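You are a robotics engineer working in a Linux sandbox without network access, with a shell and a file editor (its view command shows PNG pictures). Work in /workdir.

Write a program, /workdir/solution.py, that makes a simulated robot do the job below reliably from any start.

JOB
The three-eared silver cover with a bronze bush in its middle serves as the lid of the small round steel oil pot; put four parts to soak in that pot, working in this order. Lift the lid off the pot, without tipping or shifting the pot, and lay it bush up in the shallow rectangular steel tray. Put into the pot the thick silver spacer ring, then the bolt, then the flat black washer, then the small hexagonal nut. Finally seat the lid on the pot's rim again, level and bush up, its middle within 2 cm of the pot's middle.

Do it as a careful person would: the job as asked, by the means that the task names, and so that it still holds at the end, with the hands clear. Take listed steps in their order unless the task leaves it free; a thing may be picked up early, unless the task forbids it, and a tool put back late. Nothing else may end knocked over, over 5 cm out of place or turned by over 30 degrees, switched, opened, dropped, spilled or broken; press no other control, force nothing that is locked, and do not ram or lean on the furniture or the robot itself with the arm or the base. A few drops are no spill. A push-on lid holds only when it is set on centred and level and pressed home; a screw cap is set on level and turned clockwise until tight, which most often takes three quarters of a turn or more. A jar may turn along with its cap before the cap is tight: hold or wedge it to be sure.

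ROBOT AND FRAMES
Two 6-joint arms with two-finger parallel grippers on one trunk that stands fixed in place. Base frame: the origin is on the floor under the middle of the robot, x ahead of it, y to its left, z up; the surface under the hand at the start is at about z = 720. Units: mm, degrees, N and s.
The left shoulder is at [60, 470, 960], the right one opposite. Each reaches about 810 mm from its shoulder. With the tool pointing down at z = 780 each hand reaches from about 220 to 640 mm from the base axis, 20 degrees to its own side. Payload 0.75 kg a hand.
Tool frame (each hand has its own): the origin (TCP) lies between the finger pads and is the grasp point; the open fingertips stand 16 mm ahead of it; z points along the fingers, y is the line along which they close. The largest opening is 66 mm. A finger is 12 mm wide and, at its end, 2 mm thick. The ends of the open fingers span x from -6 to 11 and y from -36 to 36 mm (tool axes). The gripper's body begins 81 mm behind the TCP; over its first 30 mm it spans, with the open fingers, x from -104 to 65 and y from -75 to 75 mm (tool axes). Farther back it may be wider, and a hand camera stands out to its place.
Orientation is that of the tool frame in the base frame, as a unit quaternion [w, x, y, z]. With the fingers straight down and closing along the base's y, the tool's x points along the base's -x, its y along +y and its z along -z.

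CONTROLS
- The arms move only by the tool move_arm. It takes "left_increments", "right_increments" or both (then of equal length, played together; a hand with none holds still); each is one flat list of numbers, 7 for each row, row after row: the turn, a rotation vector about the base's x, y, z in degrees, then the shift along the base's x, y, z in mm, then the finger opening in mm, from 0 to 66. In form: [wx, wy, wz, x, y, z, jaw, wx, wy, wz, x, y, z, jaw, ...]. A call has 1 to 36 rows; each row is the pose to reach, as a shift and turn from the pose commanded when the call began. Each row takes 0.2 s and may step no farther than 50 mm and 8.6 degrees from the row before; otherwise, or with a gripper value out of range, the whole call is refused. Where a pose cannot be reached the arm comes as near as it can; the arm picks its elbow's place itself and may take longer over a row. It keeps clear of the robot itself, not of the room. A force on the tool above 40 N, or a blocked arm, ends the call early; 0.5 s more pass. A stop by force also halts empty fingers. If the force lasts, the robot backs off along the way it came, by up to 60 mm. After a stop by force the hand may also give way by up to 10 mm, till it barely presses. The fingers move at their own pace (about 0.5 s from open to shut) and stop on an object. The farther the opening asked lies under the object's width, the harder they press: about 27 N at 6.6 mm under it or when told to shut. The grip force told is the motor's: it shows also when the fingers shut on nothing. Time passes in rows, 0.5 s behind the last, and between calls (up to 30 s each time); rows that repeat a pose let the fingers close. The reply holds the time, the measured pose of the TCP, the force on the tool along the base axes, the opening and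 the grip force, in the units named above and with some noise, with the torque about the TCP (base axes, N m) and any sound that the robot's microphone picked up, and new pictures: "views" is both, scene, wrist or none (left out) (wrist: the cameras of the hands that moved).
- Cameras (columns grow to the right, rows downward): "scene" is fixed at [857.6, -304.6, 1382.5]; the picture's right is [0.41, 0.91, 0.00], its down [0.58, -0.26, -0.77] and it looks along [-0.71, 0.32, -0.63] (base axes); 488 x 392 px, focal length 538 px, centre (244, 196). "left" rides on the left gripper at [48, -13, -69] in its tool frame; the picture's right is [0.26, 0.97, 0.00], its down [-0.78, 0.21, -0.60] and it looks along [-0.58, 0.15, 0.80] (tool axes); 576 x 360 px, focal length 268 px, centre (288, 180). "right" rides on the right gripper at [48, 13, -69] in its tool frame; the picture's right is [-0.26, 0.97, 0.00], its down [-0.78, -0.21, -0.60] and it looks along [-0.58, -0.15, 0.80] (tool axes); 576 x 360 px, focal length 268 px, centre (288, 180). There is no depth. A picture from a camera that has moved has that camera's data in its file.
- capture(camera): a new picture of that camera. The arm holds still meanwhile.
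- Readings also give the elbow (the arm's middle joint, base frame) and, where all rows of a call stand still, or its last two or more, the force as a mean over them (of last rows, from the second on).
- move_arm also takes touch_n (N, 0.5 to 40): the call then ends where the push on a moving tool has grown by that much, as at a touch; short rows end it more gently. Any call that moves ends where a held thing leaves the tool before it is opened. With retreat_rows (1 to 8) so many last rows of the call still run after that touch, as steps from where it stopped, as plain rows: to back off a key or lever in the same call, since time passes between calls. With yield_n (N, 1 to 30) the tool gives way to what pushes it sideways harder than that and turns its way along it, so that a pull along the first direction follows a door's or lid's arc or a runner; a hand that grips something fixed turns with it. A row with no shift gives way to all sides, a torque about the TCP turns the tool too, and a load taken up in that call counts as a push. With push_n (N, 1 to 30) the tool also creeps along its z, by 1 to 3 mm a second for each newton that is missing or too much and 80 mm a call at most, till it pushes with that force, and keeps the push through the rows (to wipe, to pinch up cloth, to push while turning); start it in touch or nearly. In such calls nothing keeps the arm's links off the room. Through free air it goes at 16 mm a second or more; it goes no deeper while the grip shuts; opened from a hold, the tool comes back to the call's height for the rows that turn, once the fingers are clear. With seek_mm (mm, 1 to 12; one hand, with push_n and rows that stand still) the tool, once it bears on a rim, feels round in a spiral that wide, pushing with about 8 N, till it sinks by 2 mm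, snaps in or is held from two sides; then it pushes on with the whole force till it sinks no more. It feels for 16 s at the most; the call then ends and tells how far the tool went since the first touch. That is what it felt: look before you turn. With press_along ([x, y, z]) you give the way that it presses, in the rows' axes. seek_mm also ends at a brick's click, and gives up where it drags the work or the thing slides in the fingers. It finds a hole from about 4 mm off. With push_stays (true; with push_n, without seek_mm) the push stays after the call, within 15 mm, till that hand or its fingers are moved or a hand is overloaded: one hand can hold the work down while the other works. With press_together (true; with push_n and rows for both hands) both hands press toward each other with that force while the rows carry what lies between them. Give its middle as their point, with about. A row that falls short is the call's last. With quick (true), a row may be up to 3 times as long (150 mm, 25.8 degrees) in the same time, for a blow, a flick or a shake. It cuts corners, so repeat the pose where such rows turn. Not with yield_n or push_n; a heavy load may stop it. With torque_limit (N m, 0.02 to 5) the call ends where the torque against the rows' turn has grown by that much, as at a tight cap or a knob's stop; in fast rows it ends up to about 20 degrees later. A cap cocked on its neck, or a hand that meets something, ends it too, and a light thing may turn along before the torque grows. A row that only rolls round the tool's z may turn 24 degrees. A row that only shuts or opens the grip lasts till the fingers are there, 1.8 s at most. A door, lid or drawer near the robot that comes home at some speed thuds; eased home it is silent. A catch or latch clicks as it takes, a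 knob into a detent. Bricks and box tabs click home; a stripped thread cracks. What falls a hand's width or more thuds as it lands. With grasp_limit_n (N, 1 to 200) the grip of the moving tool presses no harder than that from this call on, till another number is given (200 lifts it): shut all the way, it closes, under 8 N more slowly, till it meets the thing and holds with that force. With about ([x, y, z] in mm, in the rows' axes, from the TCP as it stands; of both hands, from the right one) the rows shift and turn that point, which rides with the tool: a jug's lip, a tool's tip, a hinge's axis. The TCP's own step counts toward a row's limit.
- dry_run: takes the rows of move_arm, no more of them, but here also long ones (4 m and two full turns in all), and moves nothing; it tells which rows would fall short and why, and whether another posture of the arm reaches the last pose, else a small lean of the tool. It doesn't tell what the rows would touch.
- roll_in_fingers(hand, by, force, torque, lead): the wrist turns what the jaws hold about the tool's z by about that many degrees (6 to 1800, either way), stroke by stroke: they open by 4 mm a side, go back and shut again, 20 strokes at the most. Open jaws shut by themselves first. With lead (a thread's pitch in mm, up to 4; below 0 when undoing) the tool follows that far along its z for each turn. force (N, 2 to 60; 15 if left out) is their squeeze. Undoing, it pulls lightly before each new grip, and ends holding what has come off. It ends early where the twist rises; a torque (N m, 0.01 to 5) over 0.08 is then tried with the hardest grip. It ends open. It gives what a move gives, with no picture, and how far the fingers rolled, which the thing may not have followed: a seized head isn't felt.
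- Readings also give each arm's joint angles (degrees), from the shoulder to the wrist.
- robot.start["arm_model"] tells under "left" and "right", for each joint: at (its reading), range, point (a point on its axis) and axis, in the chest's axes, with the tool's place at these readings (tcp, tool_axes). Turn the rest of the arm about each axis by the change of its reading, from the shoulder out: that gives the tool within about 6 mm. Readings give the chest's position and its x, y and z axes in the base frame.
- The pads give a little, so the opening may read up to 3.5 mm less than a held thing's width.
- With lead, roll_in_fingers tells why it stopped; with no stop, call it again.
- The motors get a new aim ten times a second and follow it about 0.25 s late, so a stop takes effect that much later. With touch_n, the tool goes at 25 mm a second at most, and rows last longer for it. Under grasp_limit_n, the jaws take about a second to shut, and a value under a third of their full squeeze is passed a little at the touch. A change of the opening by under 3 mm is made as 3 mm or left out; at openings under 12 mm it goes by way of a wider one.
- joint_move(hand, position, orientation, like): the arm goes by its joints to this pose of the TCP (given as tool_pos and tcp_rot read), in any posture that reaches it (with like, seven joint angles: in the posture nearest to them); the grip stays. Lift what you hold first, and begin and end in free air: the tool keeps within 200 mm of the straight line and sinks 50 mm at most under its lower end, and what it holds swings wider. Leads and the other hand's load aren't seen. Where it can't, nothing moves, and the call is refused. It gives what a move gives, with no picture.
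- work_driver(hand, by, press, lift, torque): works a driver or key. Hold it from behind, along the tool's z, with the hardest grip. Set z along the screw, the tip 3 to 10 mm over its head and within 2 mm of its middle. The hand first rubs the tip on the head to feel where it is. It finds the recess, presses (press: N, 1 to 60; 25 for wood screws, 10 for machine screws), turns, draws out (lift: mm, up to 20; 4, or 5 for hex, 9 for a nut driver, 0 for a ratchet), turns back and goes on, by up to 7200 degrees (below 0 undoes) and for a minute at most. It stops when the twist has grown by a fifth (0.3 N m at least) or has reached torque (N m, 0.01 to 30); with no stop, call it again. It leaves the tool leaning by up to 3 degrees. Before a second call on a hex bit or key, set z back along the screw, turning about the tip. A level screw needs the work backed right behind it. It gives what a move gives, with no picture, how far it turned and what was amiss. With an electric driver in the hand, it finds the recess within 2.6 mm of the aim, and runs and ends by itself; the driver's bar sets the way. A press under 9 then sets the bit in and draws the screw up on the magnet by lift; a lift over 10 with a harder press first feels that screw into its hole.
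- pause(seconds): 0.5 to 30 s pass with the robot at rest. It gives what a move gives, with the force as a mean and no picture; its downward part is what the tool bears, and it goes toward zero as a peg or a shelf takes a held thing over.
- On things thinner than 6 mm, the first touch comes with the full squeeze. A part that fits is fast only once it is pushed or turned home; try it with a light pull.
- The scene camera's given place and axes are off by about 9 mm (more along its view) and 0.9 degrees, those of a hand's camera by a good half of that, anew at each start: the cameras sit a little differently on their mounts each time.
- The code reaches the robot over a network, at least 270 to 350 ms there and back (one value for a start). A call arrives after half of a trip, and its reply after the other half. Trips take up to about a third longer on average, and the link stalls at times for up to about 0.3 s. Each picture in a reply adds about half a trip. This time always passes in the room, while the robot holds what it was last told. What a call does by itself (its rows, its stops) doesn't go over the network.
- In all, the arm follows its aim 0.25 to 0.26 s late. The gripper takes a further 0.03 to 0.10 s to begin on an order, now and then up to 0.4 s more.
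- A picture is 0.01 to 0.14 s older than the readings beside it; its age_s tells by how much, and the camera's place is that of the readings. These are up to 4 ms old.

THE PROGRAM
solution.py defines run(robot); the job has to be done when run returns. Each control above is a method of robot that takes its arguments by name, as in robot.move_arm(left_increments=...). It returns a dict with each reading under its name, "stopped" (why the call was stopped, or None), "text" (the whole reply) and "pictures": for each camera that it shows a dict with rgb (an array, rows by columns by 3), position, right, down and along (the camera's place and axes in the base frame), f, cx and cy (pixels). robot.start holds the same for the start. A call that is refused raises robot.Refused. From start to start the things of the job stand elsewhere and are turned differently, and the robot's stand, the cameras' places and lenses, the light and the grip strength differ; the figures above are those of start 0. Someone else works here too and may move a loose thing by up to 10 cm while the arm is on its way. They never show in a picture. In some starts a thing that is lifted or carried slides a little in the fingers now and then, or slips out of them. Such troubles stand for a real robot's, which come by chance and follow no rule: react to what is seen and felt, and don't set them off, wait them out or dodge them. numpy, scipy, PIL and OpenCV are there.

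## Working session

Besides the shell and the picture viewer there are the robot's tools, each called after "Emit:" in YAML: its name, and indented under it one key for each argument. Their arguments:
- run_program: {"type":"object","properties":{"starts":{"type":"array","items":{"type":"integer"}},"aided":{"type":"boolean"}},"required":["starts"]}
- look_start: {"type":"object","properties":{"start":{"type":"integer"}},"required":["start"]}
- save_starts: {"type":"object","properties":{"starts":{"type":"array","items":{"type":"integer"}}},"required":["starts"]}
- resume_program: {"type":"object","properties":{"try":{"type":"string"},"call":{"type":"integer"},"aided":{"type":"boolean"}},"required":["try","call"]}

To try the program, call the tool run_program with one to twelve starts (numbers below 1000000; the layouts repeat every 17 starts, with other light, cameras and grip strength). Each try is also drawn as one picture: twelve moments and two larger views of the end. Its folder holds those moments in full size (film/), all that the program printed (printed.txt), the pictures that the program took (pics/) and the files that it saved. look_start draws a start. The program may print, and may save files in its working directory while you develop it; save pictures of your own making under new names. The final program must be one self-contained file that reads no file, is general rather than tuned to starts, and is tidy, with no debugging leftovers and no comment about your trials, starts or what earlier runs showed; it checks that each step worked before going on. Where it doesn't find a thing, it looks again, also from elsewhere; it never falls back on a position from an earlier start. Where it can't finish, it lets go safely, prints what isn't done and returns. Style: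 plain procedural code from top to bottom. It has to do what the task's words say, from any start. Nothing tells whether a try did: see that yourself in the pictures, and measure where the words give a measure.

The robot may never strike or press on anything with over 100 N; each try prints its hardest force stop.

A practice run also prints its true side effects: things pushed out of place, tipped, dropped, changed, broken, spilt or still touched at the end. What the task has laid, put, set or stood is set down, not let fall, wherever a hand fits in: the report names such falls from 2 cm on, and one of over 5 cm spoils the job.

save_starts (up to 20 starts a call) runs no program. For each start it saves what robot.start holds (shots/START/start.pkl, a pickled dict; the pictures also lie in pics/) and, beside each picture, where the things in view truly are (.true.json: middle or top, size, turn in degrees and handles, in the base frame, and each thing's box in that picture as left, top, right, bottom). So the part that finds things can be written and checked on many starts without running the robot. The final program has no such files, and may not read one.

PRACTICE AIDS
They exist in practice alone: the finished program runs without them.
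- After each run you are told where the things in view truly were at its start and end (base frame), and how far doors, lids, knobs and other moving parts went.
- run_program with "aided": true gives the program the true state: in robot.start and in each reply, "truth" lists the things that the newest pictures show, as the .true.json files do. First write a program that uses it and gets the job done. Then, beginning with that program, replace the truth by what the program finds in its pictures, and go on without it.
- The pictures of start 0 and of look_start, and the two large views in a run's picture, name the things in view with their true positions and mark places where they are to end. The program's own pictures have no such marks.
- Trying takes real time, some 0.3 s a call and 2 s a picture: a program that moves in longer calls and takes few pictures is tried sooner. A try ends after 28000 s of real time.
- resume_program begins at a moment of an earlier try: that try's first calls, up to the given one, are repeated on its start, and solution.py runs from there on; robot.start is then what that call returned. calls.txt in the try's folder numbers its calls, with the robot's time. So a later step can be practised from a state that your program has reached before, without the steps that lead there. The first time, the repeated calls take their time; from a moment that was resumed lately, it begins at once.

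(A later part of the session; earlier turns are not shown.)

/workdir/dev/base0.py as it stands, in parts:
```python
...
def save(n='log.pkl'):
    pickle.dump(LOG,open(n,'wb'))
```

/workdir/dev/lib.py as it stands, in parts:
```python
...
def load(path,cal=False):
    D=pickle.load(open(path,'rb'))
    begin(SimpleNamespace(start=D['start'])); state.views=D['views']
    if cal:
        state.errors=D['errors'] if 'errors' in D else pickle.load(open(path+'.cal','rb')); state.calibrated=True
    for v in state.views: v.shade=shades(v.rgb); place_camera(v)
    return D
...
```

Emit:
run_program:
  starts: [162,163,164,165,166,7001,52013,300456,641207,987654]

```text
start 162: the program ran to its end; ended at 562 s after 259 calls; force stops 0; side effects: none; picture: runs/027_start162/film.png
truly, at the start (base frame, mm): bearing end cover middle [400.0, -61.0, 780.0], turned -90.0 degrees; steel drip tray top [290.0, 119.0, 723.0], turned -109.0 degrees; steel spacer middle [353.0, -157.0, 728.0], turned 48.0 degrees; assembly oil pot middle [400.0, -61.0, 745.0], turned -90.0 degrees; bolt middle [379.0, -245.0, 729.0], turned 67.0 degrees; black steel washer middle [280.0, -286.0, 721.0], turned 22.0 degrees; nut middle [275.0, -97.0, 724.0], turned -141.0 degrees; gauge power key middle [578.0, -380.0, 855.0], slid to -0.0 (shut 0.0, open 2.0); gauge lifting lever middle [595.0, -424.0, 858.0], turned to -0.0 degrees (shut 0.0, open 60.0); gauge plunger middle [590.0, -380.0, 801.0], slid to -0.0 (shut 0.0, open 37.0); bronze bush middle [400.0, -61.0, 791.0], slid to 0.0 (shut 0.0, open 11.0); steel drip tray middle [290.0, 119.0, 732.0], turned -109.0 degrees; black clamp lever middle [530.0, -21.0, 794.0], turned to 0.0 degrees (shut 0.0, open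 90.0); red air valve middle [546.0, 120.0, 794.0], turned to 90.0 degrees (shut 0.0, open 90.0)
truly, at the end (base frame, mm): bearing end cover middle [403.0, -58.0, 780.0], turned -94.0 degrees; steel drip tray top [290.0, 119.0, 723.0], turned -109.0 degrees; assembly oil pot middle [400.0, -61.0, 745.0], turned -90.0 degrees; bolt middle [401.0, -58.0, 747.0], turned 90.0 degrees; black steel washer middle [401.0, -62.0, 751.0], turned 56.0 degrees; nut middle [401.0, -62.0, 755.0], turned -151.0 degrees; gauge power key middle [578.0, -380.0, 855.0], slid to -0.0 (shut 0.0, open 2.0); gauge lifting lever middle [595.0, -424.0, 858.0], turned to -0.0 degrees (shut 0.0, open 60.0); gauge plunger middle [590.0, -380.0, 801.0], slid to -0.0 (shut 0.0, open 37.0); bronze bush middle [403.0, -58.0, 791.0], slid to 0.0 (shut 0.0, open 11.0); steel drip tray middle [290.0, 119.0, 732.0], turned -109.0 degrees; blue parts tray middle [560.0, 379.0, 729.0], turned -90.0 degrees; red air valve middle [546.0, 120.0, 794.0], turned to 90.0 degrees (shut 0.0, open 90.0); black clamp lever middle [530.0, -21.0, 794.0], turned to 0.0 degrees (shut 0.0, open 90.0)
truly, parts that move: gauge power key slides from 0 (shut) to 2 (open) mm: -0 at the start, -0 to -0 on the way, -0 at the end; gauge lifting lever turns from 0 (shut) to 60 (open) degrees: -0 at the start, -0 to -0 on the way, -0 at the end; gauge plunger slides from 0 (shut) to 37 (open) mm: -0 at the start, -0 to -0 on the way, -0 at the end; bronze bush slides from 0 (shut) to 11 (open) mm: 0 at the start, 0 to 0 on the way, 0 at the end; black clamp lever turns from 0 (shut) to 90 (open) degrees: 0 at the start, 0 to 0 on the way, 0 at the end; red air valve turns from 0 (shut) to 90 (open) degrees: 90 at the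 start, 90 to 90 on the way, 90 at the end; bolts drawer slides from 0 (shut) to 360 (open) mm: 0 at the start, 0 to 0 on the way, 0 at the end; plugs drawer slides from 0 (shut) to 360 (open) mm: 0 at the start, 0 to 0 on the way, 0 at the end
The four parts are in the pot and the lid is back on it.

start 163: the program ran to its end; ended at 533 s after 253 calls; force stops 0; side effects: none; picture: runs/027_start163/film.png
truly, at the start (base frame, mm): bearing end cover middle [490.0, 50.0, 780.0], turned -90.0 degrees; steel drip tray top [419.0, 252.0, 723.0], turned -88.0 degrees; steel spacer middle [357.0, -92.0, 728.0], turned 5.0 degrees; assembly oil pot middle [490.0, 50.0, 745.0], turned -90.0 degrees; bolt middle [412.0, -280.0, 729.0], turned 12.0 degrees; black steel washer middle [354.0, -2.0, 721.0], turned 162.0 degrees; nut middle [387.0, 76.0, 724.0], turned -100.0 degrees; bronze bush middle [490.0, 50.0, 791.0], slid to 0.0 (shut 0.0, open 11.0); steel drip tray middle [419.0, 252.0, 732.0], turned -88.0 degrees; black clamp lever middle [680.0, 29.0, 794.0], turned to 0.0 degrees (shut 0.0, open 90.0); red air valve middle [696.0, 170.0, 794.0], turned to 90.0 degrees (shut 0.0, open 90.0); plugs drawer middle [486.0, 230.0, 597.0], slid to 0.0 (shut 0.0, open 360.0); taper roller bearing middle [600.0, 370.0, 735.0], turned 0.0 degrees
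truly, at the end (base frame, mm): bearing end cover middle [490.0, 50.0, 780.0], turned -84.0 degrees; steel drip tray top [419.0, 252.0, 723.0], turned -88.0 degrees; assembly oil pot middle [490.0, 50.0, 745.0], turned -90.0 degrees; steel drip tray middle [419.0, 252.0, 732.0], turned -88.0 degrees; taper roller bearing middle [600.0, 370.0, 735.0], turned 0.0 degrees; bronze bush middle [490.0, 50.0, 791.0], slid to 0.0 (shut 0.0, open 11.0); taper roller bearing middle [600.0, 450.0, 735.0], turned -30.0 degrees; gauge power key middle [728.0, -330.0, 855.0], slid to -0.0 (shut 0.0, open 2.0); bolts drawer middle [486.0, -270.0, 597.0], slid to 0.0 (shut 0.0, open 360.0); gauge lifting lever middle [745.0, -374.0, 858.0], turned to -0.0 degrees (shut 0.0, open 60.0); red air valve middle [696.0, 170.0, 794.0], turned to 90.0 degrees (shut 0.0, open 90.0)
truly, parts that move: bronze bush slides from 0 (shut) to 11 (open) mm: 0 at the start, 0 to 0 on the way, 0 at the end; black clamp lever turns from 0 (shut) to 90 (open) degrees: 0 at the start, 0 to 0 on the way, 0 at the end; red air valve turns from 0 (shut) to 90 (open) degrees: 90 at the start, 90 to 90 on the way, 90 at the end; plugs drawer slides from 0 (shut) to 360 (open) mm: 0 at the start, 0 to 0 on the way, 0 at the end; bolts drawer slides from 0 (shut) to 360 (open) mm: 0 at the start, 0 to 0 on the way, 0 at the end; gauge power key slides from 0 (shut) to 2 (open) mm: -0 at the start, -0 to -0 on the way, -0 at the end; gauge plunger slides from 0 (shut) to 37 (open) mm: -0 at the start, -0 to -0 on the way, -0 at the end; gauge lifting lever turns from 0 (shut) to 60 (open) degrees: -0 at the start, -0 to -0 on the way, -0 at the end
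The four parts are in the pot and the lid is back on it.

start 164: the program ran to its end; ended at 580 s after 266 calls; force stops 0; side effects: none; picture: runs/027_start164/film.png
truly, at the start (base frame, mm): bearing end cover middle [500.0, -50.0, 780.0], turned -90.0 degrees; steel drip tray top [397.0, 263.0, 723.0], turned 13.0 degrees; steel spacer middle [398.0, -234.0, 728.0], turned 93.0 degrees; assembly oil pot middle [500.0, -50.0, 745.0], turned -90.0 degrees; bolt middle [456.0, -214.0, 729.0], turned 67.0 degrees; black steel washer middle [367.0, -134.0, 721.0], turned -46.0 degrees; nut middle [435.0, -96.0, 724.0], turned -105.0 degrees; bronze bush middle [500.0, -50.0, 791.0], slid to 0.0 (shut 0.0, open 11.0); steel drip tray middle [397.0, 263.0, 732.0], turned 13.0 degrees; red air valve middle [646.0, 120.0, 794.0], turned to 90.0 degrees (shut 0.0, open 90.0); black clamp lever middle [630.0, -21.0, 794.0], turned to 0.0 degrees (shut 0.0, open 90.0); taper roller bearing middle [610.0, 270.0, 735.0], turned 0.0 degrees; plugs drawer middle [436.0, 180.0, 597.0], slid to 0.0 (shut 0.0, open 360.0); taper roller bearing middle [610.0, 350.0, 735.0], turned -30.0 degrees
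truly, at the end (base frame, mm): bearing end cover middle [505.0, -57.0, 780.0], turned -82.0 degrees; steel drip tray top [397.0, 263.0, 723.0], turned 13.0 degrees; assembly oil pot middle [500.0, -50.0, 745.0], turned -89.0 degrees; black steel washer middle [509.0, -41.0, 751.0], turned -45.0 degrees; nut middle [509.0, -41.0, 756.0], turned -79.0 degrees; steel drip tray middle [397.0, 263.0, 732.0], turned 13.0 degrees; gauge power key middle [678.0, -380.0, 855.0], slid to -0.0 (shut 0.0, open 2.0); bronze bush middle [505.0, -57.0, 791.0], slid to 0.0 (shut 0.0, open 11.0); taper roller bearing middle [610.0, 350.0, 735.0], turned -30.0 degrees; taper roller bearing middle [610.0, 270.0, 735.0], turned 0.0 degrees; gauge lifting lever middle [695.0, -424.0, 858.0], turned to -0.0 degrees (shut 0.0, open 60.0); bolts drawer middle [436.0, -320.0, 597.0], slid to 0.0 (shut 0.0, open 360.0); gauge plunger middle [690.0, -380.0, 801.0], slid to -0.0 (shut 0.0, open 37.0); red air valve middle [646.0, 120.0, 794.0], turned to 90.0 degrees (shut 0.0, open 90.0); blue parts tray middle [660.0, 390.0, 729.0], turned -90.0 degrees
truly, parts that move: bronze bush slides from 0 (shut) to 11 (open) mm: 0 at the start, 0 to 0 on the way, 0 at the end; red air valve turns from 0 (shut) to 90 (open) degrees: 90 at the start, 90 to 90 on the way, 90 at the end; black clamp lever turns from 0 (shut) to 90 (open) degrees: 0 at the start, 0 to 0 on the way, 0 at the end; plugs drawer slides from 0 (shut) to 360 (open) mm: 0 at the start, 0 to 0 on the way, 0 at the end; bolts drawer slides from 0 (shut) to 360 (open) mm: 0 at the start, 0 to 0 on the way, 0 at the end; gauge power key slides from 0 (shut) to 2 (open) mm: -0 at the start, -0 to -0 on the way, -0 at the end; gauge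 lifting lever turns from 0 (shut) to 60 (open) degrees: -0 at the start, -0 to -0 on the way, -0 at the end; gauge plunger slides from 0 (shut) to 37 (open) mm: -0 at the start, -0 to -0 on the way, -0 at the end
The four parts are in the pot and the lid is back on it.

start 165: the program ran to its end; ended at 713 s after 329 calls; force stops 0; side effects: none; picture: runs/027_start165/film.png
truly, at the start (base frame, mm): bearing end cover middle [400.0, -50.0, 780.0], turned -90.0 degrees; steel drip tray top [320.0, 248.0, 723.0], turned 173.0 degrees; steel spacer middle [529.0, -179.0, 728.0], turned 159.0 degrees; assembly oil pot middle [400.0, -50.0, 745.0], turned -90.0 degrees; bolt middle [283.0, -133.0, 729.0], turned -47.0 degrees; black steel washer middle [255.0, -244.0, 721.0], turned -4.0 degrees; nut middle [334.0, -131.0, 724.0], turned -124.0 degrees; bronze bush middle [400.0, -50.0, 791.0], slid to 0.0 (shut 0.0, open 11.0); red air valve middle [596.0, 70.0, 794.0], turned to 90.0 degrees (shut 0.0, open 90.0); steel drip tray middle [320.0, 248.0, 732.0], turned 173.0 degrees; black clamp lever middle [580.0, -71.0, 794.0], turned to 0.0 degrees (shut 0.0, open 90.0); taper roller bearing middle [510.0, 270.0, 735.0], turned 0.0 degrees; gauge power key middle [628.0, -430.0, 855.0], slid to -0.0 (shut 0.0, open 2.0); gauge lifting lever middle [645.0, -474.0, 858.0], turned to -0.0 degrees (shut 0.0, open 60.0); taper roller bearing middle [510.0, 350.0, 735.0], turned -30.0 degrees; gauge plunger middle [640.0, -430.0, 801.0], slid to -0.0 (shut 0.0, open 37.0)
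truly, at the end (base frame, mm): bearing end cover middle [403.0, -49.0, 780.0], turned -102.0 degrees; steel drip tray top [320.0, 248.0, 723.0], turned 173.0 degrees; assembly oil pot middle [401.0, -50.0, 745.0], turned -90.0 degrees; bolt middle [402.0, -46.0, 747.0], turned 19.0 degrees; steel drip tray middle [320.0, 248.0, 732.0], turned 173.0 degrees; taper roller bearing middle [510.0, 350.0, 735.0], turned -30.0 degrees; taper roller bearing middle [510.0, 270.0, 735.0], turned 0.0 degrees; taper roller bearing middle [510.0, 430.0, 735.0], turned -60.0 degrees; gauge power key middle [628.0, -430.0, 855.0], slid to -0.0 (shut 0.0, open 2.0); bronze bush middle [403.0, -49.0, 791.0], slid to 0.0 (shut 0.0, open 11.0); blue parts tray middle [560.0, 390.0, 729.0], turned -90.0 degrees; taper roller bearing middle [510.0, 510.0, 735.0], turned -90.0 degrees; gauge lifting lever middle [645.0, -474.0, 858.0], turned to -0.0 degrees (shut 0.0, open 60.0); bearing outer ring middle [605.0, 348.0, 732.0], turned -90.0 degrees; gauge plunger middle [640.0, -430.0, 801.0], slid to -0.0 (shut 0.0, open 37.0); bearing outer ring middle [605.0, 268.0, 732.0], turned -90.0 degrees
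truly, parts that move: bronze bush slides from 0 (shut) to 11 (open) mm: 0 at the start, 0 to 0 on the way, 0 at the end; red air valve turns from 0 (shut) to 90 (open) degrees: 90 at the start, 90 to 90 on the way, 90 at the end; black clamp lever turns from 0 (shut) to 90 (open) degrees: 0 at the start, 0 to 0 on the way, 0 at the end; gauge power key slides from 0 (shut) to 2 (open) mm: -0 at the start, -0 to -0 on the way, -0 at the end; gauge lifting lever turns from 0 (shut) to 60 (open) degrees: -0 at the start, -0 to -0 on the way, -0 at the end; gauge plunger slides from 0 (shut) to 37 (open) mm: -0 at the start, -0 to -0 on the way, -0 at the end; bolts drawer slides from 0 (shut) to 360 (open) mm: 0 at the start, 0 to 0 on the way, 0 at the end; plugs drawer slides from 0 (shut) to 360 (open) mm: 0 at the start, 0 to 0 on the way, 0 at the end
The four parts are in the pot and the lid is back on it.

start 166: the program ran to its end; ended at 744 s after 331 calls; force stops 0; side effects: none; picture: runs/027_start166/film.png
truly, at the start (base frame, mm): bearing end cover middle [529.0, 34.0, 780.0], turned -135.0 degrees; steel drip tray top [558.0, 227.0, 723.0], turned 55.0 degrees; steel spacer middle [407.0, -95.0, 728.0], turned -144.0 degrees; assembly oil pot middle [529.0, 34.0, 745.0], turned -135.0 degrees; bolt middle [342.0, -153.0, 729.0], turned -102.0 degrees; black steel washer middle [411.0, 15.0, 721.0], turned -48.0 degrees; nut middle [450.0, 129.0, 724.0], turned -82.0 degrees; gauge power key middle [423.0, -324.0, 855.0], slid to -0.0 (shut 0.0, open 2.0); gauge lifting lever middle [404.0, -367.0, 858.0], turned to -0.0 degrees (shut 0.0, open 60.0); gauge plunger middle [431.0, -332.0, 801.0], slid to -0.0 (shut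 0.0, open 37.0); bronze bush middle [529.0, 34.0, 791.0], slid to 0.0 (shut 0.0, open 11.0); black clamp lever middle [643.0, -36.0, 794.0], turned to 0.0 degrees (shut 0.0, open 90.0); steel drip tray middle [558.0, 227.0, 732.0], turned 55.0 degrees
truly, at the end (base frame, mm): bearing end cover middle [532.0, 30.0, 780.0], turned -136.0 degrees; steel drip tray top [558.0, 227.0, 723.0], turned 56.0 degrees; assembly oil pot middle [528.0, 33.0, 745.0], turned -135.0 degrees; bolt middle [518.0, 40.0, 744.0], turned -128.0 degrees; gauge lifting lever middle [404.0, -367.0, 858.0], turned to -0.0 degrees (shut 0.0, open 60.0); gauge power key middle [423.0, -324.0, 855.0], slid to -0.0 (shut 0.0, open 2.0); gauge plunger middle [431.0, -332.0, 801.0], slid to -0.0 (shut 0.0, open 37.0); press ram middle [233.0, -658.0, 926.0], slid to 0.0 (shut 0.0, open 45.0); steel drip tray middle [558.0, 227.0, 732.0], turned 56.0 degrees; bronze bush middle [532.0, 30.0, 791.0], slid to 0.0 (shut 0.0, open 11.0); red degreaser wick tin middle [615.0, -516.0, 744.0], turned -135.0 degrees
truly, parts that move: gauge power key slides from 0 (shut) to 2 (open) mm: -0 at the start, -0 to -0 on the way, -0 at the end; gauge lifting lever turns from 0 (shut) to 60 (open) degrees: -0 at the start, -0 to -0 on the way, -0 at the end; gauge plunger slides from 0 (shut) to 37 (open) mm: -0 at the start, -0 to -0 on the way, -0 at the end; bronze bush slides from 0 (shut) to 11 (open) mm: 0 at the start, 0 to 0 on the way, 0 at the end; black clamp lever turns from 0 (shut) to 90 (open) degrees: 0 at the start, 0 to 0 on the way, 0 at the end; bolts drawer slides from 0 (shut) to 360 (open) mm: 0 at the start, 0 to 0 on the way, 0 at the end; red air valve turns from 0 (shut) to 90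 (open) degrees: 90 at the start, 90 to 90 on the way, 90 at the end; plugs drawer slides from 0 (shut) to 360 (open) mm: 0 at the start, 0 to 0 on the way, 0 at the end
The four parts are in the pot and the lid is back on it.

start 7001: the program ran to its end; ended at 550 s after 253 calls; force stops 0; side effects: none; picture: runs/027_start7001/film.png
truly, at the start (base frame, mm): bearing end cover middle [450.0, -22.0, 780.0], turned -90.0 degrees; steel drip tray top [383.0, 197.0, 723.0], turned 173.0 degrees; steel spacer middle [436.0, -144.0, 728.0], turned 81.0 degrees; assembly oil pot middle [450.0, -22.0, 745.0], turned -90.0 degrees; bolt middle [393.0, -325.0, 729.0], turned -93.0 degrees; black steel washer middle [302.0, -43.0, 721.0], turned -176.0 degrees; nut middle [254.0, 81.0, 724.0], turned -111.0 degrees; bronze bush middle [450.0, -22.0, 791.0], slid to 0.0 (shut 0.0, open 11.0); steel drip tray middle [383.0, 197.0, 732.0], turned 173.0 degrees; red air valve middle [596.0, 70.0, 794.0], turned to 90.0 degrees (shut 0.0, open 90.0); black clamp lever middle [580.0, -71.0, 794.0], turned to 0.0 degrees (shut 0.0, open 90.0); taper roller bearing middle [560.0, 298.0, 735.0], turned 0.0 degrees; taper roller bearing middle [560.0, 378.0, 735.0], turned -30.0 degrees
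truly, at the end (base frame, mm): bearing end cover middle [451.0, -23.0, 780.0], turned -92.0 degrees; steel drip tray top [383.0, 197.0, 723.0], turned 173.0 degrees; assembly oil pot middle [450.0, -22.0, 745.0], turned -90.0 degrees; bolt middle [454.0, -17.0, 748.0], turned -132.0 degrees; steel drip tray middle [383.0, 197.0, 732.0], turned 173.0 degrees; gauge power key middle [628.0, -430.0, 855.0], slid to -0.0 (shut 0.0, open 2.0); taper roller bearing middle [560.0, 298.0, 735.0], turned 0.0 degrees; taper roller bearing middle [560.0, 378.0, 735.0], turned -30.0 degrees; taper roller bearing middle [560.0, 458.0, 735.0], turned -60.0 degrees; gauge lifting lever middle [645.0, -474.0, 858.0], turned to -0.0 degrees (shut 0.0, open 60.0); gauge plunger middle [640.0, -430.0, 801.0], slid to -0.0 (shut 0.0, open 37.0); bronze bush middle [451.0, -23.0, 791.0], slid to 0.0 (shut 0.0, open 11.0); blue parts tray middle [610.0, 418.0, 729.0], turned -90.0 degrees; taper roller bearing middle [560.0, 538.0, 735.0], turned -90.0 degrees; black clamp lever middle [580.0, -71.0, 794.0], turned to 0.0 degrees (shut 0.0, open 90.0); bearing outer ring middle [655.0, 296.0, 732.0], turned -90.0 degrees
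truly, parts that move: bronze bush slides from 0 (shut) to 11 (open) mm: 0 at the start, 0 to 0 on the way, 0 at the end; red air valve turns from 0 (shut) to 90 (open) degrees: 90 at the start, 90 to 90 on the way, 90 at the end; black clamp lever turns from 0 (shut) to 90 (open) degrees: 0 at the start, 0 to 0 on the way, 0 at the end; gauge power key slides from 0 (shut) to 2 (open) mm: -0 at the start, -0 to -0 on the way, -0 at the end; bolts drawer slides from 0 (shut) to 360 (open) mm: 0 at the start, 0 to 0 on the way, 0 at the end; gauge plunger slides from 0 (shut) to 37 (open) mm: -0 at the start, -0 to -0 on the way, -0 at the end; plugs drawer slides from 0 (shut) to 360 (open) mm: 0 at the start, 0 to 0 on the way, 0 at the end; gauge lifting lever turns from 0 (shut) to 60 (open) degrees: -0 at the start, -0 to -0 on the way, -0 at the end
The four parts are in the pot and the lid is back on it.

start 52013: the program ran to its end; ended at 523 s after 250 calls; force stops 0; side effects: none; picture: runs/027_start52013/film.png
truly, at the start (base frame, mm): bearing end cover middle [490.0, 50.0, 780.0], turned -90.0 degrees; steel drip tray top [419.0, 252.0, 723.0], turned -88.0 degrees; steel spacer middle [357.0, -92.0, 728.0], turned 5.0 degrees; assembly oil pot middle [490.0, 50.0, 745.0], turned -90.0 degrees; bolt middle [412.0, -280.0, 729.0], turned 12.0 degrees; black steel washer middle [354.0, -2.0, 721.0], turned 162.0 degrees; nut middle [387.0, 76.0, 724.0], turned -100.0 degrees; steel drip tray middle [419.0, 252.0, 732.0], turned -88.0 degrees; bronze bush middle [490.0, 50.0, 791.0], slid to 0.0 (shut 0.0, open 11.0); taper roller bearing middle [600.0, 370.0, 735.0], turned 0.0 degrees; red air valve middle [696.0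, 170.0, 794.0], turned to 90.0 degrees (shut 0.0, open 90.0); plugs drawer middle [486.0, 230.0, 597.0], slid to 0.0 (shut 0.0, open 360.0); black clamp lever middle [680.0, 29.0, 794.0], turned to 0.0 degrees (shut 0.0, open 90.0); taper roller bearing middle [600.0, 450.0, 735.0], turned -30.0 degrees; bearing outer ring middle [695.0, 368.0, 732.0], turned -90.0 degrees
truly, at the end (base frame, mm): bearing end cover middle [492.0, 47.0, 780.0], turned -84.0 degrees; steel drip tray top [419.0, 252.0, 723.0], turned -88.0 degrees; assembly oil pot middle [490.0, 50.0, 745.0], turned -90.0 degrees; steel drip tray middle [419.0, 252.0, 732.0], turned -88.0 degrees; taper roller bearing middle [600.0, 370.0, 735.0], turned 0.0 degrees; bronze bush middle [492.0, 47.0, 791.0], slid to 0.0 (shut 0.0, open 11.0); taper roller bearing middle [600.0, 450.0, 735.0], turned -30.0 degrees; gauge power key middle [728.0, -330.0, 855.0], slid to -0.0 (shut 0.0, open 2.0); bolts drawer middle [486.0, -270.0, 597.0], slid to 0.0 (shut 0.0, open 360.0); gauge lifting lever middle [745.0, -375.0, 858.0], turned to -0.0 degrees (shut 0.0, open 60.0); red air valve middle [696.0, 170.0, 794.0], turned to 90.0 degrees (shut 0.0, open 90.0)
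truly, parts that move: bronze bush slides from 0 (shut) to 11 (open) mm: 0 at the start, 0 to 0 on the way, 0 at the end; red air valve turns from 0 (shut) to 90 (open) degrees: 90 at the start, 90 to 90 on the way, 90 at the end; plugs drawer slides from 0 (shut) to 360 (open) mm: 0 at the start, 0 to 0 on the way, 0 at the end; black clamp lever turns from 0 (shut) to 90 (open) degrees: 0 at the start, 0 to 0 on the way, 0 at the end; bolts drawer slides from 0 (shut) to 360 (open) mm: 0 at the start, 0 to 0 on the way, 0 at the end; gauge power key slides from 0 (shut) to 2 (open) mm: -0 at the start, -0 to -0 on the way, -0 at the end; gauge lifting lever turns from 0 (shut) to 60 (open) degrees: -0 at the start, -0 to -0 on the way, -0 at the end; gauge plunger slides from 0 (shut) to 37 (open) mm: -0 at the start, -0 to -0 on the way, -0 at the end
The four parts are in the pot and the lid is back on it.

start 300456: the program ran to its end; ended at 560 s after 257 calls; force stops 0; side effects: none; picture: runs/027_start300456/film.png
truly, at the start (base frame, mm): bearing end cover middle [350.0, 0.0, 780.0], turned -90.0 degrees; steel drip tray top [347.0, 146.0, 723.0], turned 89.0 degrees; steel spacer middle [354.0, -89.0, 728.0], turned 14.0 degrees; assembly oil pot middle [350.0, 0.0, 745.0], turned -90.0 degrees; bolt middle [292.0, -258.0, 729.0], turned -140.0 degrees; black steel washer middle [255.0, -137.0, 721.0], turned 156.0 degrees; nut middle [285.0, -25.0, 724.0], turned 177.0 degrees; bronze bush middle [350.0, 0.0, 791.0], slid to 0.0 (shut 0.0, open 11.0); steel drip tray middle [347.0, 146.0, 732.0], turned 89.0 degrees; red air valve middle [546.0, 120.0, 794.0], turned to 90.0 degrees (shut 0.0, open 90.0); black clamp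 lever middle [530.0, -21.0, 794.0], turned to 0.0 degrees (shut 0.0, open 90.0); taper roller bearing middle [460.0, 320.0, 735.0], turned 0.0 degrees; gauge power key middle [578.0, -380.0, 855.0], slid to -0.0 (shut 0.0, open 2.0); bearing outer ring middle [555.0, 318.0, 732.0], turned -90.0 degrees; gauge lifting lever middle [595.0, -424.0, 858.0], turned to -0.0 degrees (shut 0.0, open 60.0); gauge plunger middle [590.0, -380.0, 801.0], slid to -0.0 (shut 0.0, open 37.0)
truly, at the end (base frame, mm): bearing end cover middle [351.0, -1.0, 780.0], turned -89.0 degrees; steel drip tray top [347.0, 146.0, 723.0], turned 89.0 degrees; assembly oil pot middle [350.0, 0.0, 745.0], turned -90.0 degrees; gauge power key middle [578.0, -380.0, 855.0], slid to -0.0 (shut 0.0, open 2.0); taper roller bearing middle [460.0, 320.0, 735.0], turned 0.0 degrees; taper roller bearing middle [460.0, 400.0, 735.0], turned -30.0 degrees; gauge lifting lever middle [595.0, -424.0, 858.0], turned to -0.0 degrees (shut 0.0, open 60.0); taper roller bearing middle [460.0, 480.0, 735.0], turned -60.0 degrees; steel drip tray middle [347.0, 146.0, 732.0], turned 89.0 degrees; gauge plunger middle [590.0, -380.0, 801.0], slid to -0.0 (shut 0.0, open 37.0); blue parts tray middle [510.0, 440.0, 729.0], turned -90.0 degrees; bearing outer ring middle [555.0, 318.0, 732.0], turned -90.0 degrees; bearing outer ring middle [555.0, 398.0, 732.0], turned -90.0 degrees; red air valve middle [546.0, 120.0, 794.0], turned to 90.0 degrees (shut 0.0, open 90.0); taper roller bearing middle [460.0, 560.0, 735.0], turned -90.0 degrees; bearing outer ring middle [555.0, 478.0, 732.0], turned -90.0 degrees
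truly, parts that move: bronze bush slides from 0 (shut) to 11 (open) mm: 0 at the start, 0 to 0 on the way, 0 at the end; red air valve turns from 0 (shut) to 90 (open) degrees: 90 at the start, 90 to 90 on the way, 90 at the end; black clamp lever turns from 0 (shut) to 90 (open) degrees: 0 at the start, 0 to 0 on the way, 0 at the end; gauge power key slides from 0 (shut) to 2 (open) mm: -0 at the start, -0 to -0 on the way, -0 at the end; gauge lifting lever turns from 0 (shut) to 60 (open) degrees: -0 at the start, -0 to -0 on the way, -0 at the end; gauge plunger slides from 0 (shut) to 37 (open) mm: -0 at the start, -0 to -0 on the way, -0 at the end; plugs drawer slides from 0 (shut) to 360 (open) mm: 0 at the start, 0 to 0 on the way, 0 at the end; bolts drawer slides from 0 (shut) to 360 (open) mm: 0 at the start, 0 to 0 on the way, 0 at the end
The four parts are in the pot and the lid is back on it.

start 641207: the program ran to its end; ended at 579 s after 263 calls; force stops 0; side effects: none; picture: runs/027_start641207/film.png
truly, at the start (base frame, mm): bearing end cover middle [402.0, 0.0, 780.0], turned -90.0 degrees; steel drip tray top [328.0, 231.0, 723.0], turned -79.0 degrees; steel spacer middle [365.0, -167.0, 728.0], turned -29.0 degrees; assembly oil pot middle [402.0, 0.0, 745.0], turned -90.0 degrees; bolt middle [472.0, -226.0, 729.0], turned 64.0 degrees; black steel washer middle [251.0, -107.0, 721.0], turned 11.0 degrees; nut middle [270.0, -3.0, 724.0], turned 90.0 degrees; gauge power key middle [628.0, -380.0, 855.0], slid to -0.0 (shut 0.0, open 2.0); gauge lifting lever middle [645.0, -424.0, 858.0], turned to -0.0 degrees (shut 0.0, open 60.0); bronze bush middle [402.0, 0.0, 791.0], slid to 0.0 (shut 0.0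, open 11.0); gauge plunger middle [640.0, -380.0, 801.0], slid to -0.0 (shut 0.0, open 37.0); steel drip tray middle [328.0, 231.0, 732.0], turned -79.0 degrees; red air valve middle [596.0, 120.0, 794.0], turned to 90.0 degrees (shut 0.0, open 90.0); black clamp lever middle [580.0, -21.0, 794.0], turned to 0.0 degrees (shut 0.0, open 90.0); taper roller bearing middle [512.0, 320.0, 735.0], turned 0.0 degrees; bearing outer ring middle [607.0, 318.0, 732.0], turned -90.0 degrees
truly, at the end (base frame, mm): bearing end cover middle [402.0, 2.0, 780.0], turned -89.0 degrees; steel drip tray top [328.0, 231.0, 723.0], turned -79.0 degrees; assembly oil pot middle [403.0, 0.0, 745.0], turned -90.0 degrees; steel drip tray middle [328.0, 231.0, 732.0], turned -79.0 degrees; gauge power key middle [628.0, -380.0, 855.0], slid to -0.0 (shut 0.0, open 2.0); gauge lifting lever middle [645.0, -424.0, 858.0], turned to -0.0 degrees (shut 0.0, open 60.0); gauge plunger middle [640.0, -380.0, 801.0], slid to -0.0 (shut 0.0, open 37.0); blue parts tray middle [562.0, 440.0, 729.0], turned -90.0 degrees; red air valve middle [596.0, 120.0, 794.0], turned to 90.0 degrees (shut 0.0, open 90.0); bronze bush middle [402.0, 2.0, 791.0], slid to 0.0 (shut 0.0, open 11.0); black clamp lever middle [580.0, -21.0, 794.0], turned to 0.0 degrees (shut 0.0, open 90.0)
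truly, parts that move: gauge power key slides from 0 (shut) to 2 (open) mm: -0 at the start, -0 to -0 on the way, -0 at the end; gauge lifting lever turns from 0 (shut) to 60 (open) degrees: -0 at the start, -0 to -0 on the way, -0 at the end; bronze bush slides from 0 (shut) to 11 (open) mm: 0 at the start, 0 to 0 on the way, 0 at the end; gauge plunger slides from 0 (shut) to 37 (open) mm: -0 at the start, -0 to -0 on the way, -0 at the end; red air valve turns from 0 (shut) to 90 (open) degrees: 90 at the start, 90 to 90 on the way, 90 at the end; black clamp lever turns from 0 (shut) to 90 (open) degrees: 0 at the start, 0 to 0 on the way, 0 at the end; bolts drawer slides from 0 (shut) to 360 (open) mm: 0 at the start, 0 to 0 on the way, 0 at the end; plugs drawer slides from 0 (shut) to 360 (open) mm: 0 at the start, 0 to 0 on the way, 0 at the end
The four parts are in the pot and the lid is back on it.

start 987654: the program ran to its end; ended at 645 s after 295 calls; force stops 1, the hardest at 40 N; side effects: none; picture: runs/027_start987654/film.png
truly, at the start (base frame, mm): bearing end cover middle [400.0, -50.0, 780.0], turned -90.0 degrees; steel drip tray top [413.0, 115.0, 723.0], turned 90.0 degrees; steel spacer middle [337.0, -269.0, 728.0], turned -81.0 degrees; assembly oil pot middle [400.0, -50.0, 745.0], turned -90.0 degrees; bolt middle [269.0, -332.0, 729.0], turned 179.0 degrees; black steel washer middle [256.0, -268.0, 721.0], turned -46.0 degrees; nut middle [309.0, -67.0, 724.0], turned -131.0 degrees; bronze bush middle [400.0, -50.0, 791.0], slid to 0.0 (shut 0.0, open 11.0); steel drip tray middle [413.0, 115.0, 732.0], turned 90.0 degrees; black clamp lever middle [580.0, -71.0, 794.0], turned to 0.0 degrees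 (shut 0.0, open 90.0); red air valve middle [596.0, 70.0, 794.0], turned to 90.0 degrees (shut 0.0, open 90.0); gauge power key middle [628.0, -430.0, 855.0], slid to -0.0 (shut 0.0, open 2.0); gauge lifting lever middle [645.0, -474.0, 858.0], turned to -0.0 degrees (shut 0.0, open 60.0); gauge plunger middle [640.0, -430.0, 801.0], slid to -0.0 (shut 0.0, open 37.0); bearing outer ring middle [605.0, 268.0, 732.0], turned -90.0 degrees
truly, at the end (base frame, mm): bearing end cover middle [404.0, -47.0, 780.0], turned -83.0 degrees; steel drip tray top [413.0, 115.0, 723.0], turned 90.0 degrees; assembly oil pot middle [401.0, -49.0, 745.0], turned -89.0 degrees; bolt middle [406.0, -45.0, 747.0], turned -151.0 degrees; black steel washer middle [408.0, -54.0, 747.0], turned -35.0 degrees; gauge power key middle [628.0, -430.0, 855.0], slid to -0.0 (shut 0.0, open 2.0); bronze bush middle [404.0, -47.0, 791.0], slid to 0.0 (shut 0.0, open 11.0); steel drip tray middle [413.0, 115.0, 732.0], turned 90.0 degrees; gauge lifting lever middle [645.0, -474.0, 858.0], turned to -0.0 degrees (shut 0.0, open 60.0); gauge plunger middle [640.0, -430.0, 801.0], slid to -0.0 (shut 0.0, open 37.0); black clamp lever middle [580.0, -71.0, 794.0], turned to 0.0 degrees (shut 0.0, open 90.0); red air valve middle [596.0, 70.0, 794.0], turned to 90.0 degrees (shut 0.0, open 90.0)
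truly, parts that move: bronze bush slides from 0 (shut) to 11 (open) mm: 0 at the start, 0 to 0 on the way, 0 at the end; black clamp lever turns from 0 (shut) to 90 (open) degrees: 0 at the start, 0 to 0 on the way, 0 at the end; red air valve turns from 0 (shut) to 90 (open) degrees: 90 at the start, 90 to 90 on the way, 90 at the end; gauge power key slides from 0 (shut) to 2 (open) mm: -0 at the start, -0 to -0 on the way, -0 at the end; gauge lifting lever turns from 0 (shut) to 60 (open) degrees: -0 at the start, -0 to -0 on the way, -0 at the end; gauge plunger slides from 0 (shut) to 37 (open) mm: -0 at the start, -0 to -0 on the way, -0 at the end; bolts drawer slides from 0 (shut) to 360 (open) mm: 0 at the start, 0 to 0 on the way, 0 at the end; plugs drawer slides from 0 (shut) to 360 (open) mm: 0 at the start, 0 to 0 on the way, 0 at the end
The four parts are in the pot and the lid is back on it.
```

```bash
cd /workdir && cat > dev/potcheck3.py <<'EOF'
import glob, json, numpy as np, cv2
from PIL import Image
pots={162:(400,-61),163:(490,50),164:(500,-50),165:(400,-50),166:(529,34),7001:(450,-22),52013:(490,50),300456:(350,0),641207:(402,0),987654:(400,-50)}
trays={162:(290,119),163:(419,252),164:(397,263),165:(320,248),166:(558,227),7001:(383,197),52013:(419,252),300456:(347,146),641207:(328,231),987654:(413,115)}
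def crop(f,p,size,s):
    c=json.load(open(f)); v=np.array(p,float)-c['position']
    u=c['cx']+c['f']*(v@c['right'])/(v@c['along']); w=c['cy']+c['f']*(v@c['down'])/(v@c['along'])
    im=np.array(Image.open(f[:-5]+'.png').convert('RGB'))
    t=cv2.convertScaleAbs(cv2.resize(cv2.getRectSubPix(im,(size,size),(float(u),float(w))),(200,200),interpolation=cv2.INTER_CUBIC),alpha=1.35)
    cv2.putText(t,f'{s} {f.split("/")[-1][:3]}',(3,14),0,0.5,(255,0,0),1); return t
rows=[]
for s,(x,y) in pots.items():
    fs=sorted(f for f in glob.glob(f'runs/027_start{s}/pics/*.json') if 'scene' not in f and 'true' not in f)[22:]
    pos=np.array([json.load(open(f))['position'] for f in fs])
    cnt=[(np.linalg.norm(pos-p,axis=1)<14).sum() for p in pos]
    i0=min([i for i in range(len(fs)) if cnt[i]>=5],key=lambda i:np.hypot(pos[i,0]-x,pos[i,1]-y))
    ids=[i for i in range(len(fs)) if np.linalg.norm(pos[i]-pos[i0])<14]
    keep=[i for k,i in enumerate(ids) if k==0 or i-ids[k-1]>2]
    T=[crop(fs[min(i for i in range(len(fs)) if cnt[i]>=5)-3],(*trays[s],730),300,s)]+[crop(fs[i],(x,y,750),120,s) for i in keep]
    T+= [np.zeros((200,200,3),np.uint8)]*9
    rows.append(np.hstack(T[:9])); print(s,len(keep),' '.join(f.split('/')[-1][:5].replace('_','') for f in fs) if s in(164,165,166,641207,987654) else '')
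Image.fromarray(np.vstack(rows[:5])).save('dev/pot027_0.png');Image.fromarray(np.vstack(rows[5:])).save('dev/pot027_1.png')
EOF
python3 dev/potcheck3.py; grep -v "s move_arm$\|s capture$\|s dry_run$" runs/027_start*/calls.txt | head; cat runs/027_start987654/printed.txt
```

```text
162 6 
163 6 
164 6 065l 067l 078r 081l 091l 093l 095l 099r 101r 107r 109r 119r 134r 137r 139r 141r 147r 153r 155r 157r 163r 165r 175r 193r 195r 197r 199r 205r 207r 217r 231r 233r 235r 237r 243r 245r 254r 268r 270r 277l 279l 290r 292l 302r 304r 306r
165 8 065l 067l 078r 081l 093l 095l 098l 102r 104r 110r 112r 121r 135r 137r 140r 142r 144r 150r 152r 161r 174r 176r 179r 181r 183r 189r 191r 199r 215r 217r 219r 221r 227r 229r 238r 256r 258r 260r 262r 267r 269r 280r 295r 297r 299r 301r 307r 309r 318r 332r 334r 341l 343l 353r 355l 367r 369r 373r
166 7 065l 067l 077r 080l 091l 093l 095l 098l 100l 106l 108l 116l 131l 133l 136l 138l 145r 147r 156r 174l 176l 179r 181r 184r 189r 192r 201r 221l 224l 227r 229r 231r 237r 239r 248r 261l 263l 265l 267l 272l 274l 285l 300l 302l 304l 306l 312l 314l 324l 340l 342l 347l 349l 359r 361l 372l 374l 376l
7001 6 
52013 6 
300456 6 
641207 6 067l 069l 080r 083l 096l 098l 100l 103l 105l 112r 114r 122r 140l 142l 144l 146l 153r 155r 170r 188l 191l 193l 195l 202r 204r 215r 230l 232l 234l 236l 242l 244l 254l 267l 270l 275l 277l 287r 289l 299l 302l 304l
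987654 7 066l 068l 079r 082l 091l 094l 096l 100r 102r 108r 110r 125r 128r 130r 132r 135r 140r 146r 148r 151r 156r 158r 167r 182r 184r 186r 188r 194r 196r 207r 224r 227r 229r 231r 236r 238r 248r 263r 265r 267r 270r 275r 277r 287r 301r 303r 309l 311l 321r 323l 334r 336r 338r
The four parts are in the pot and the lid is back on it.
```

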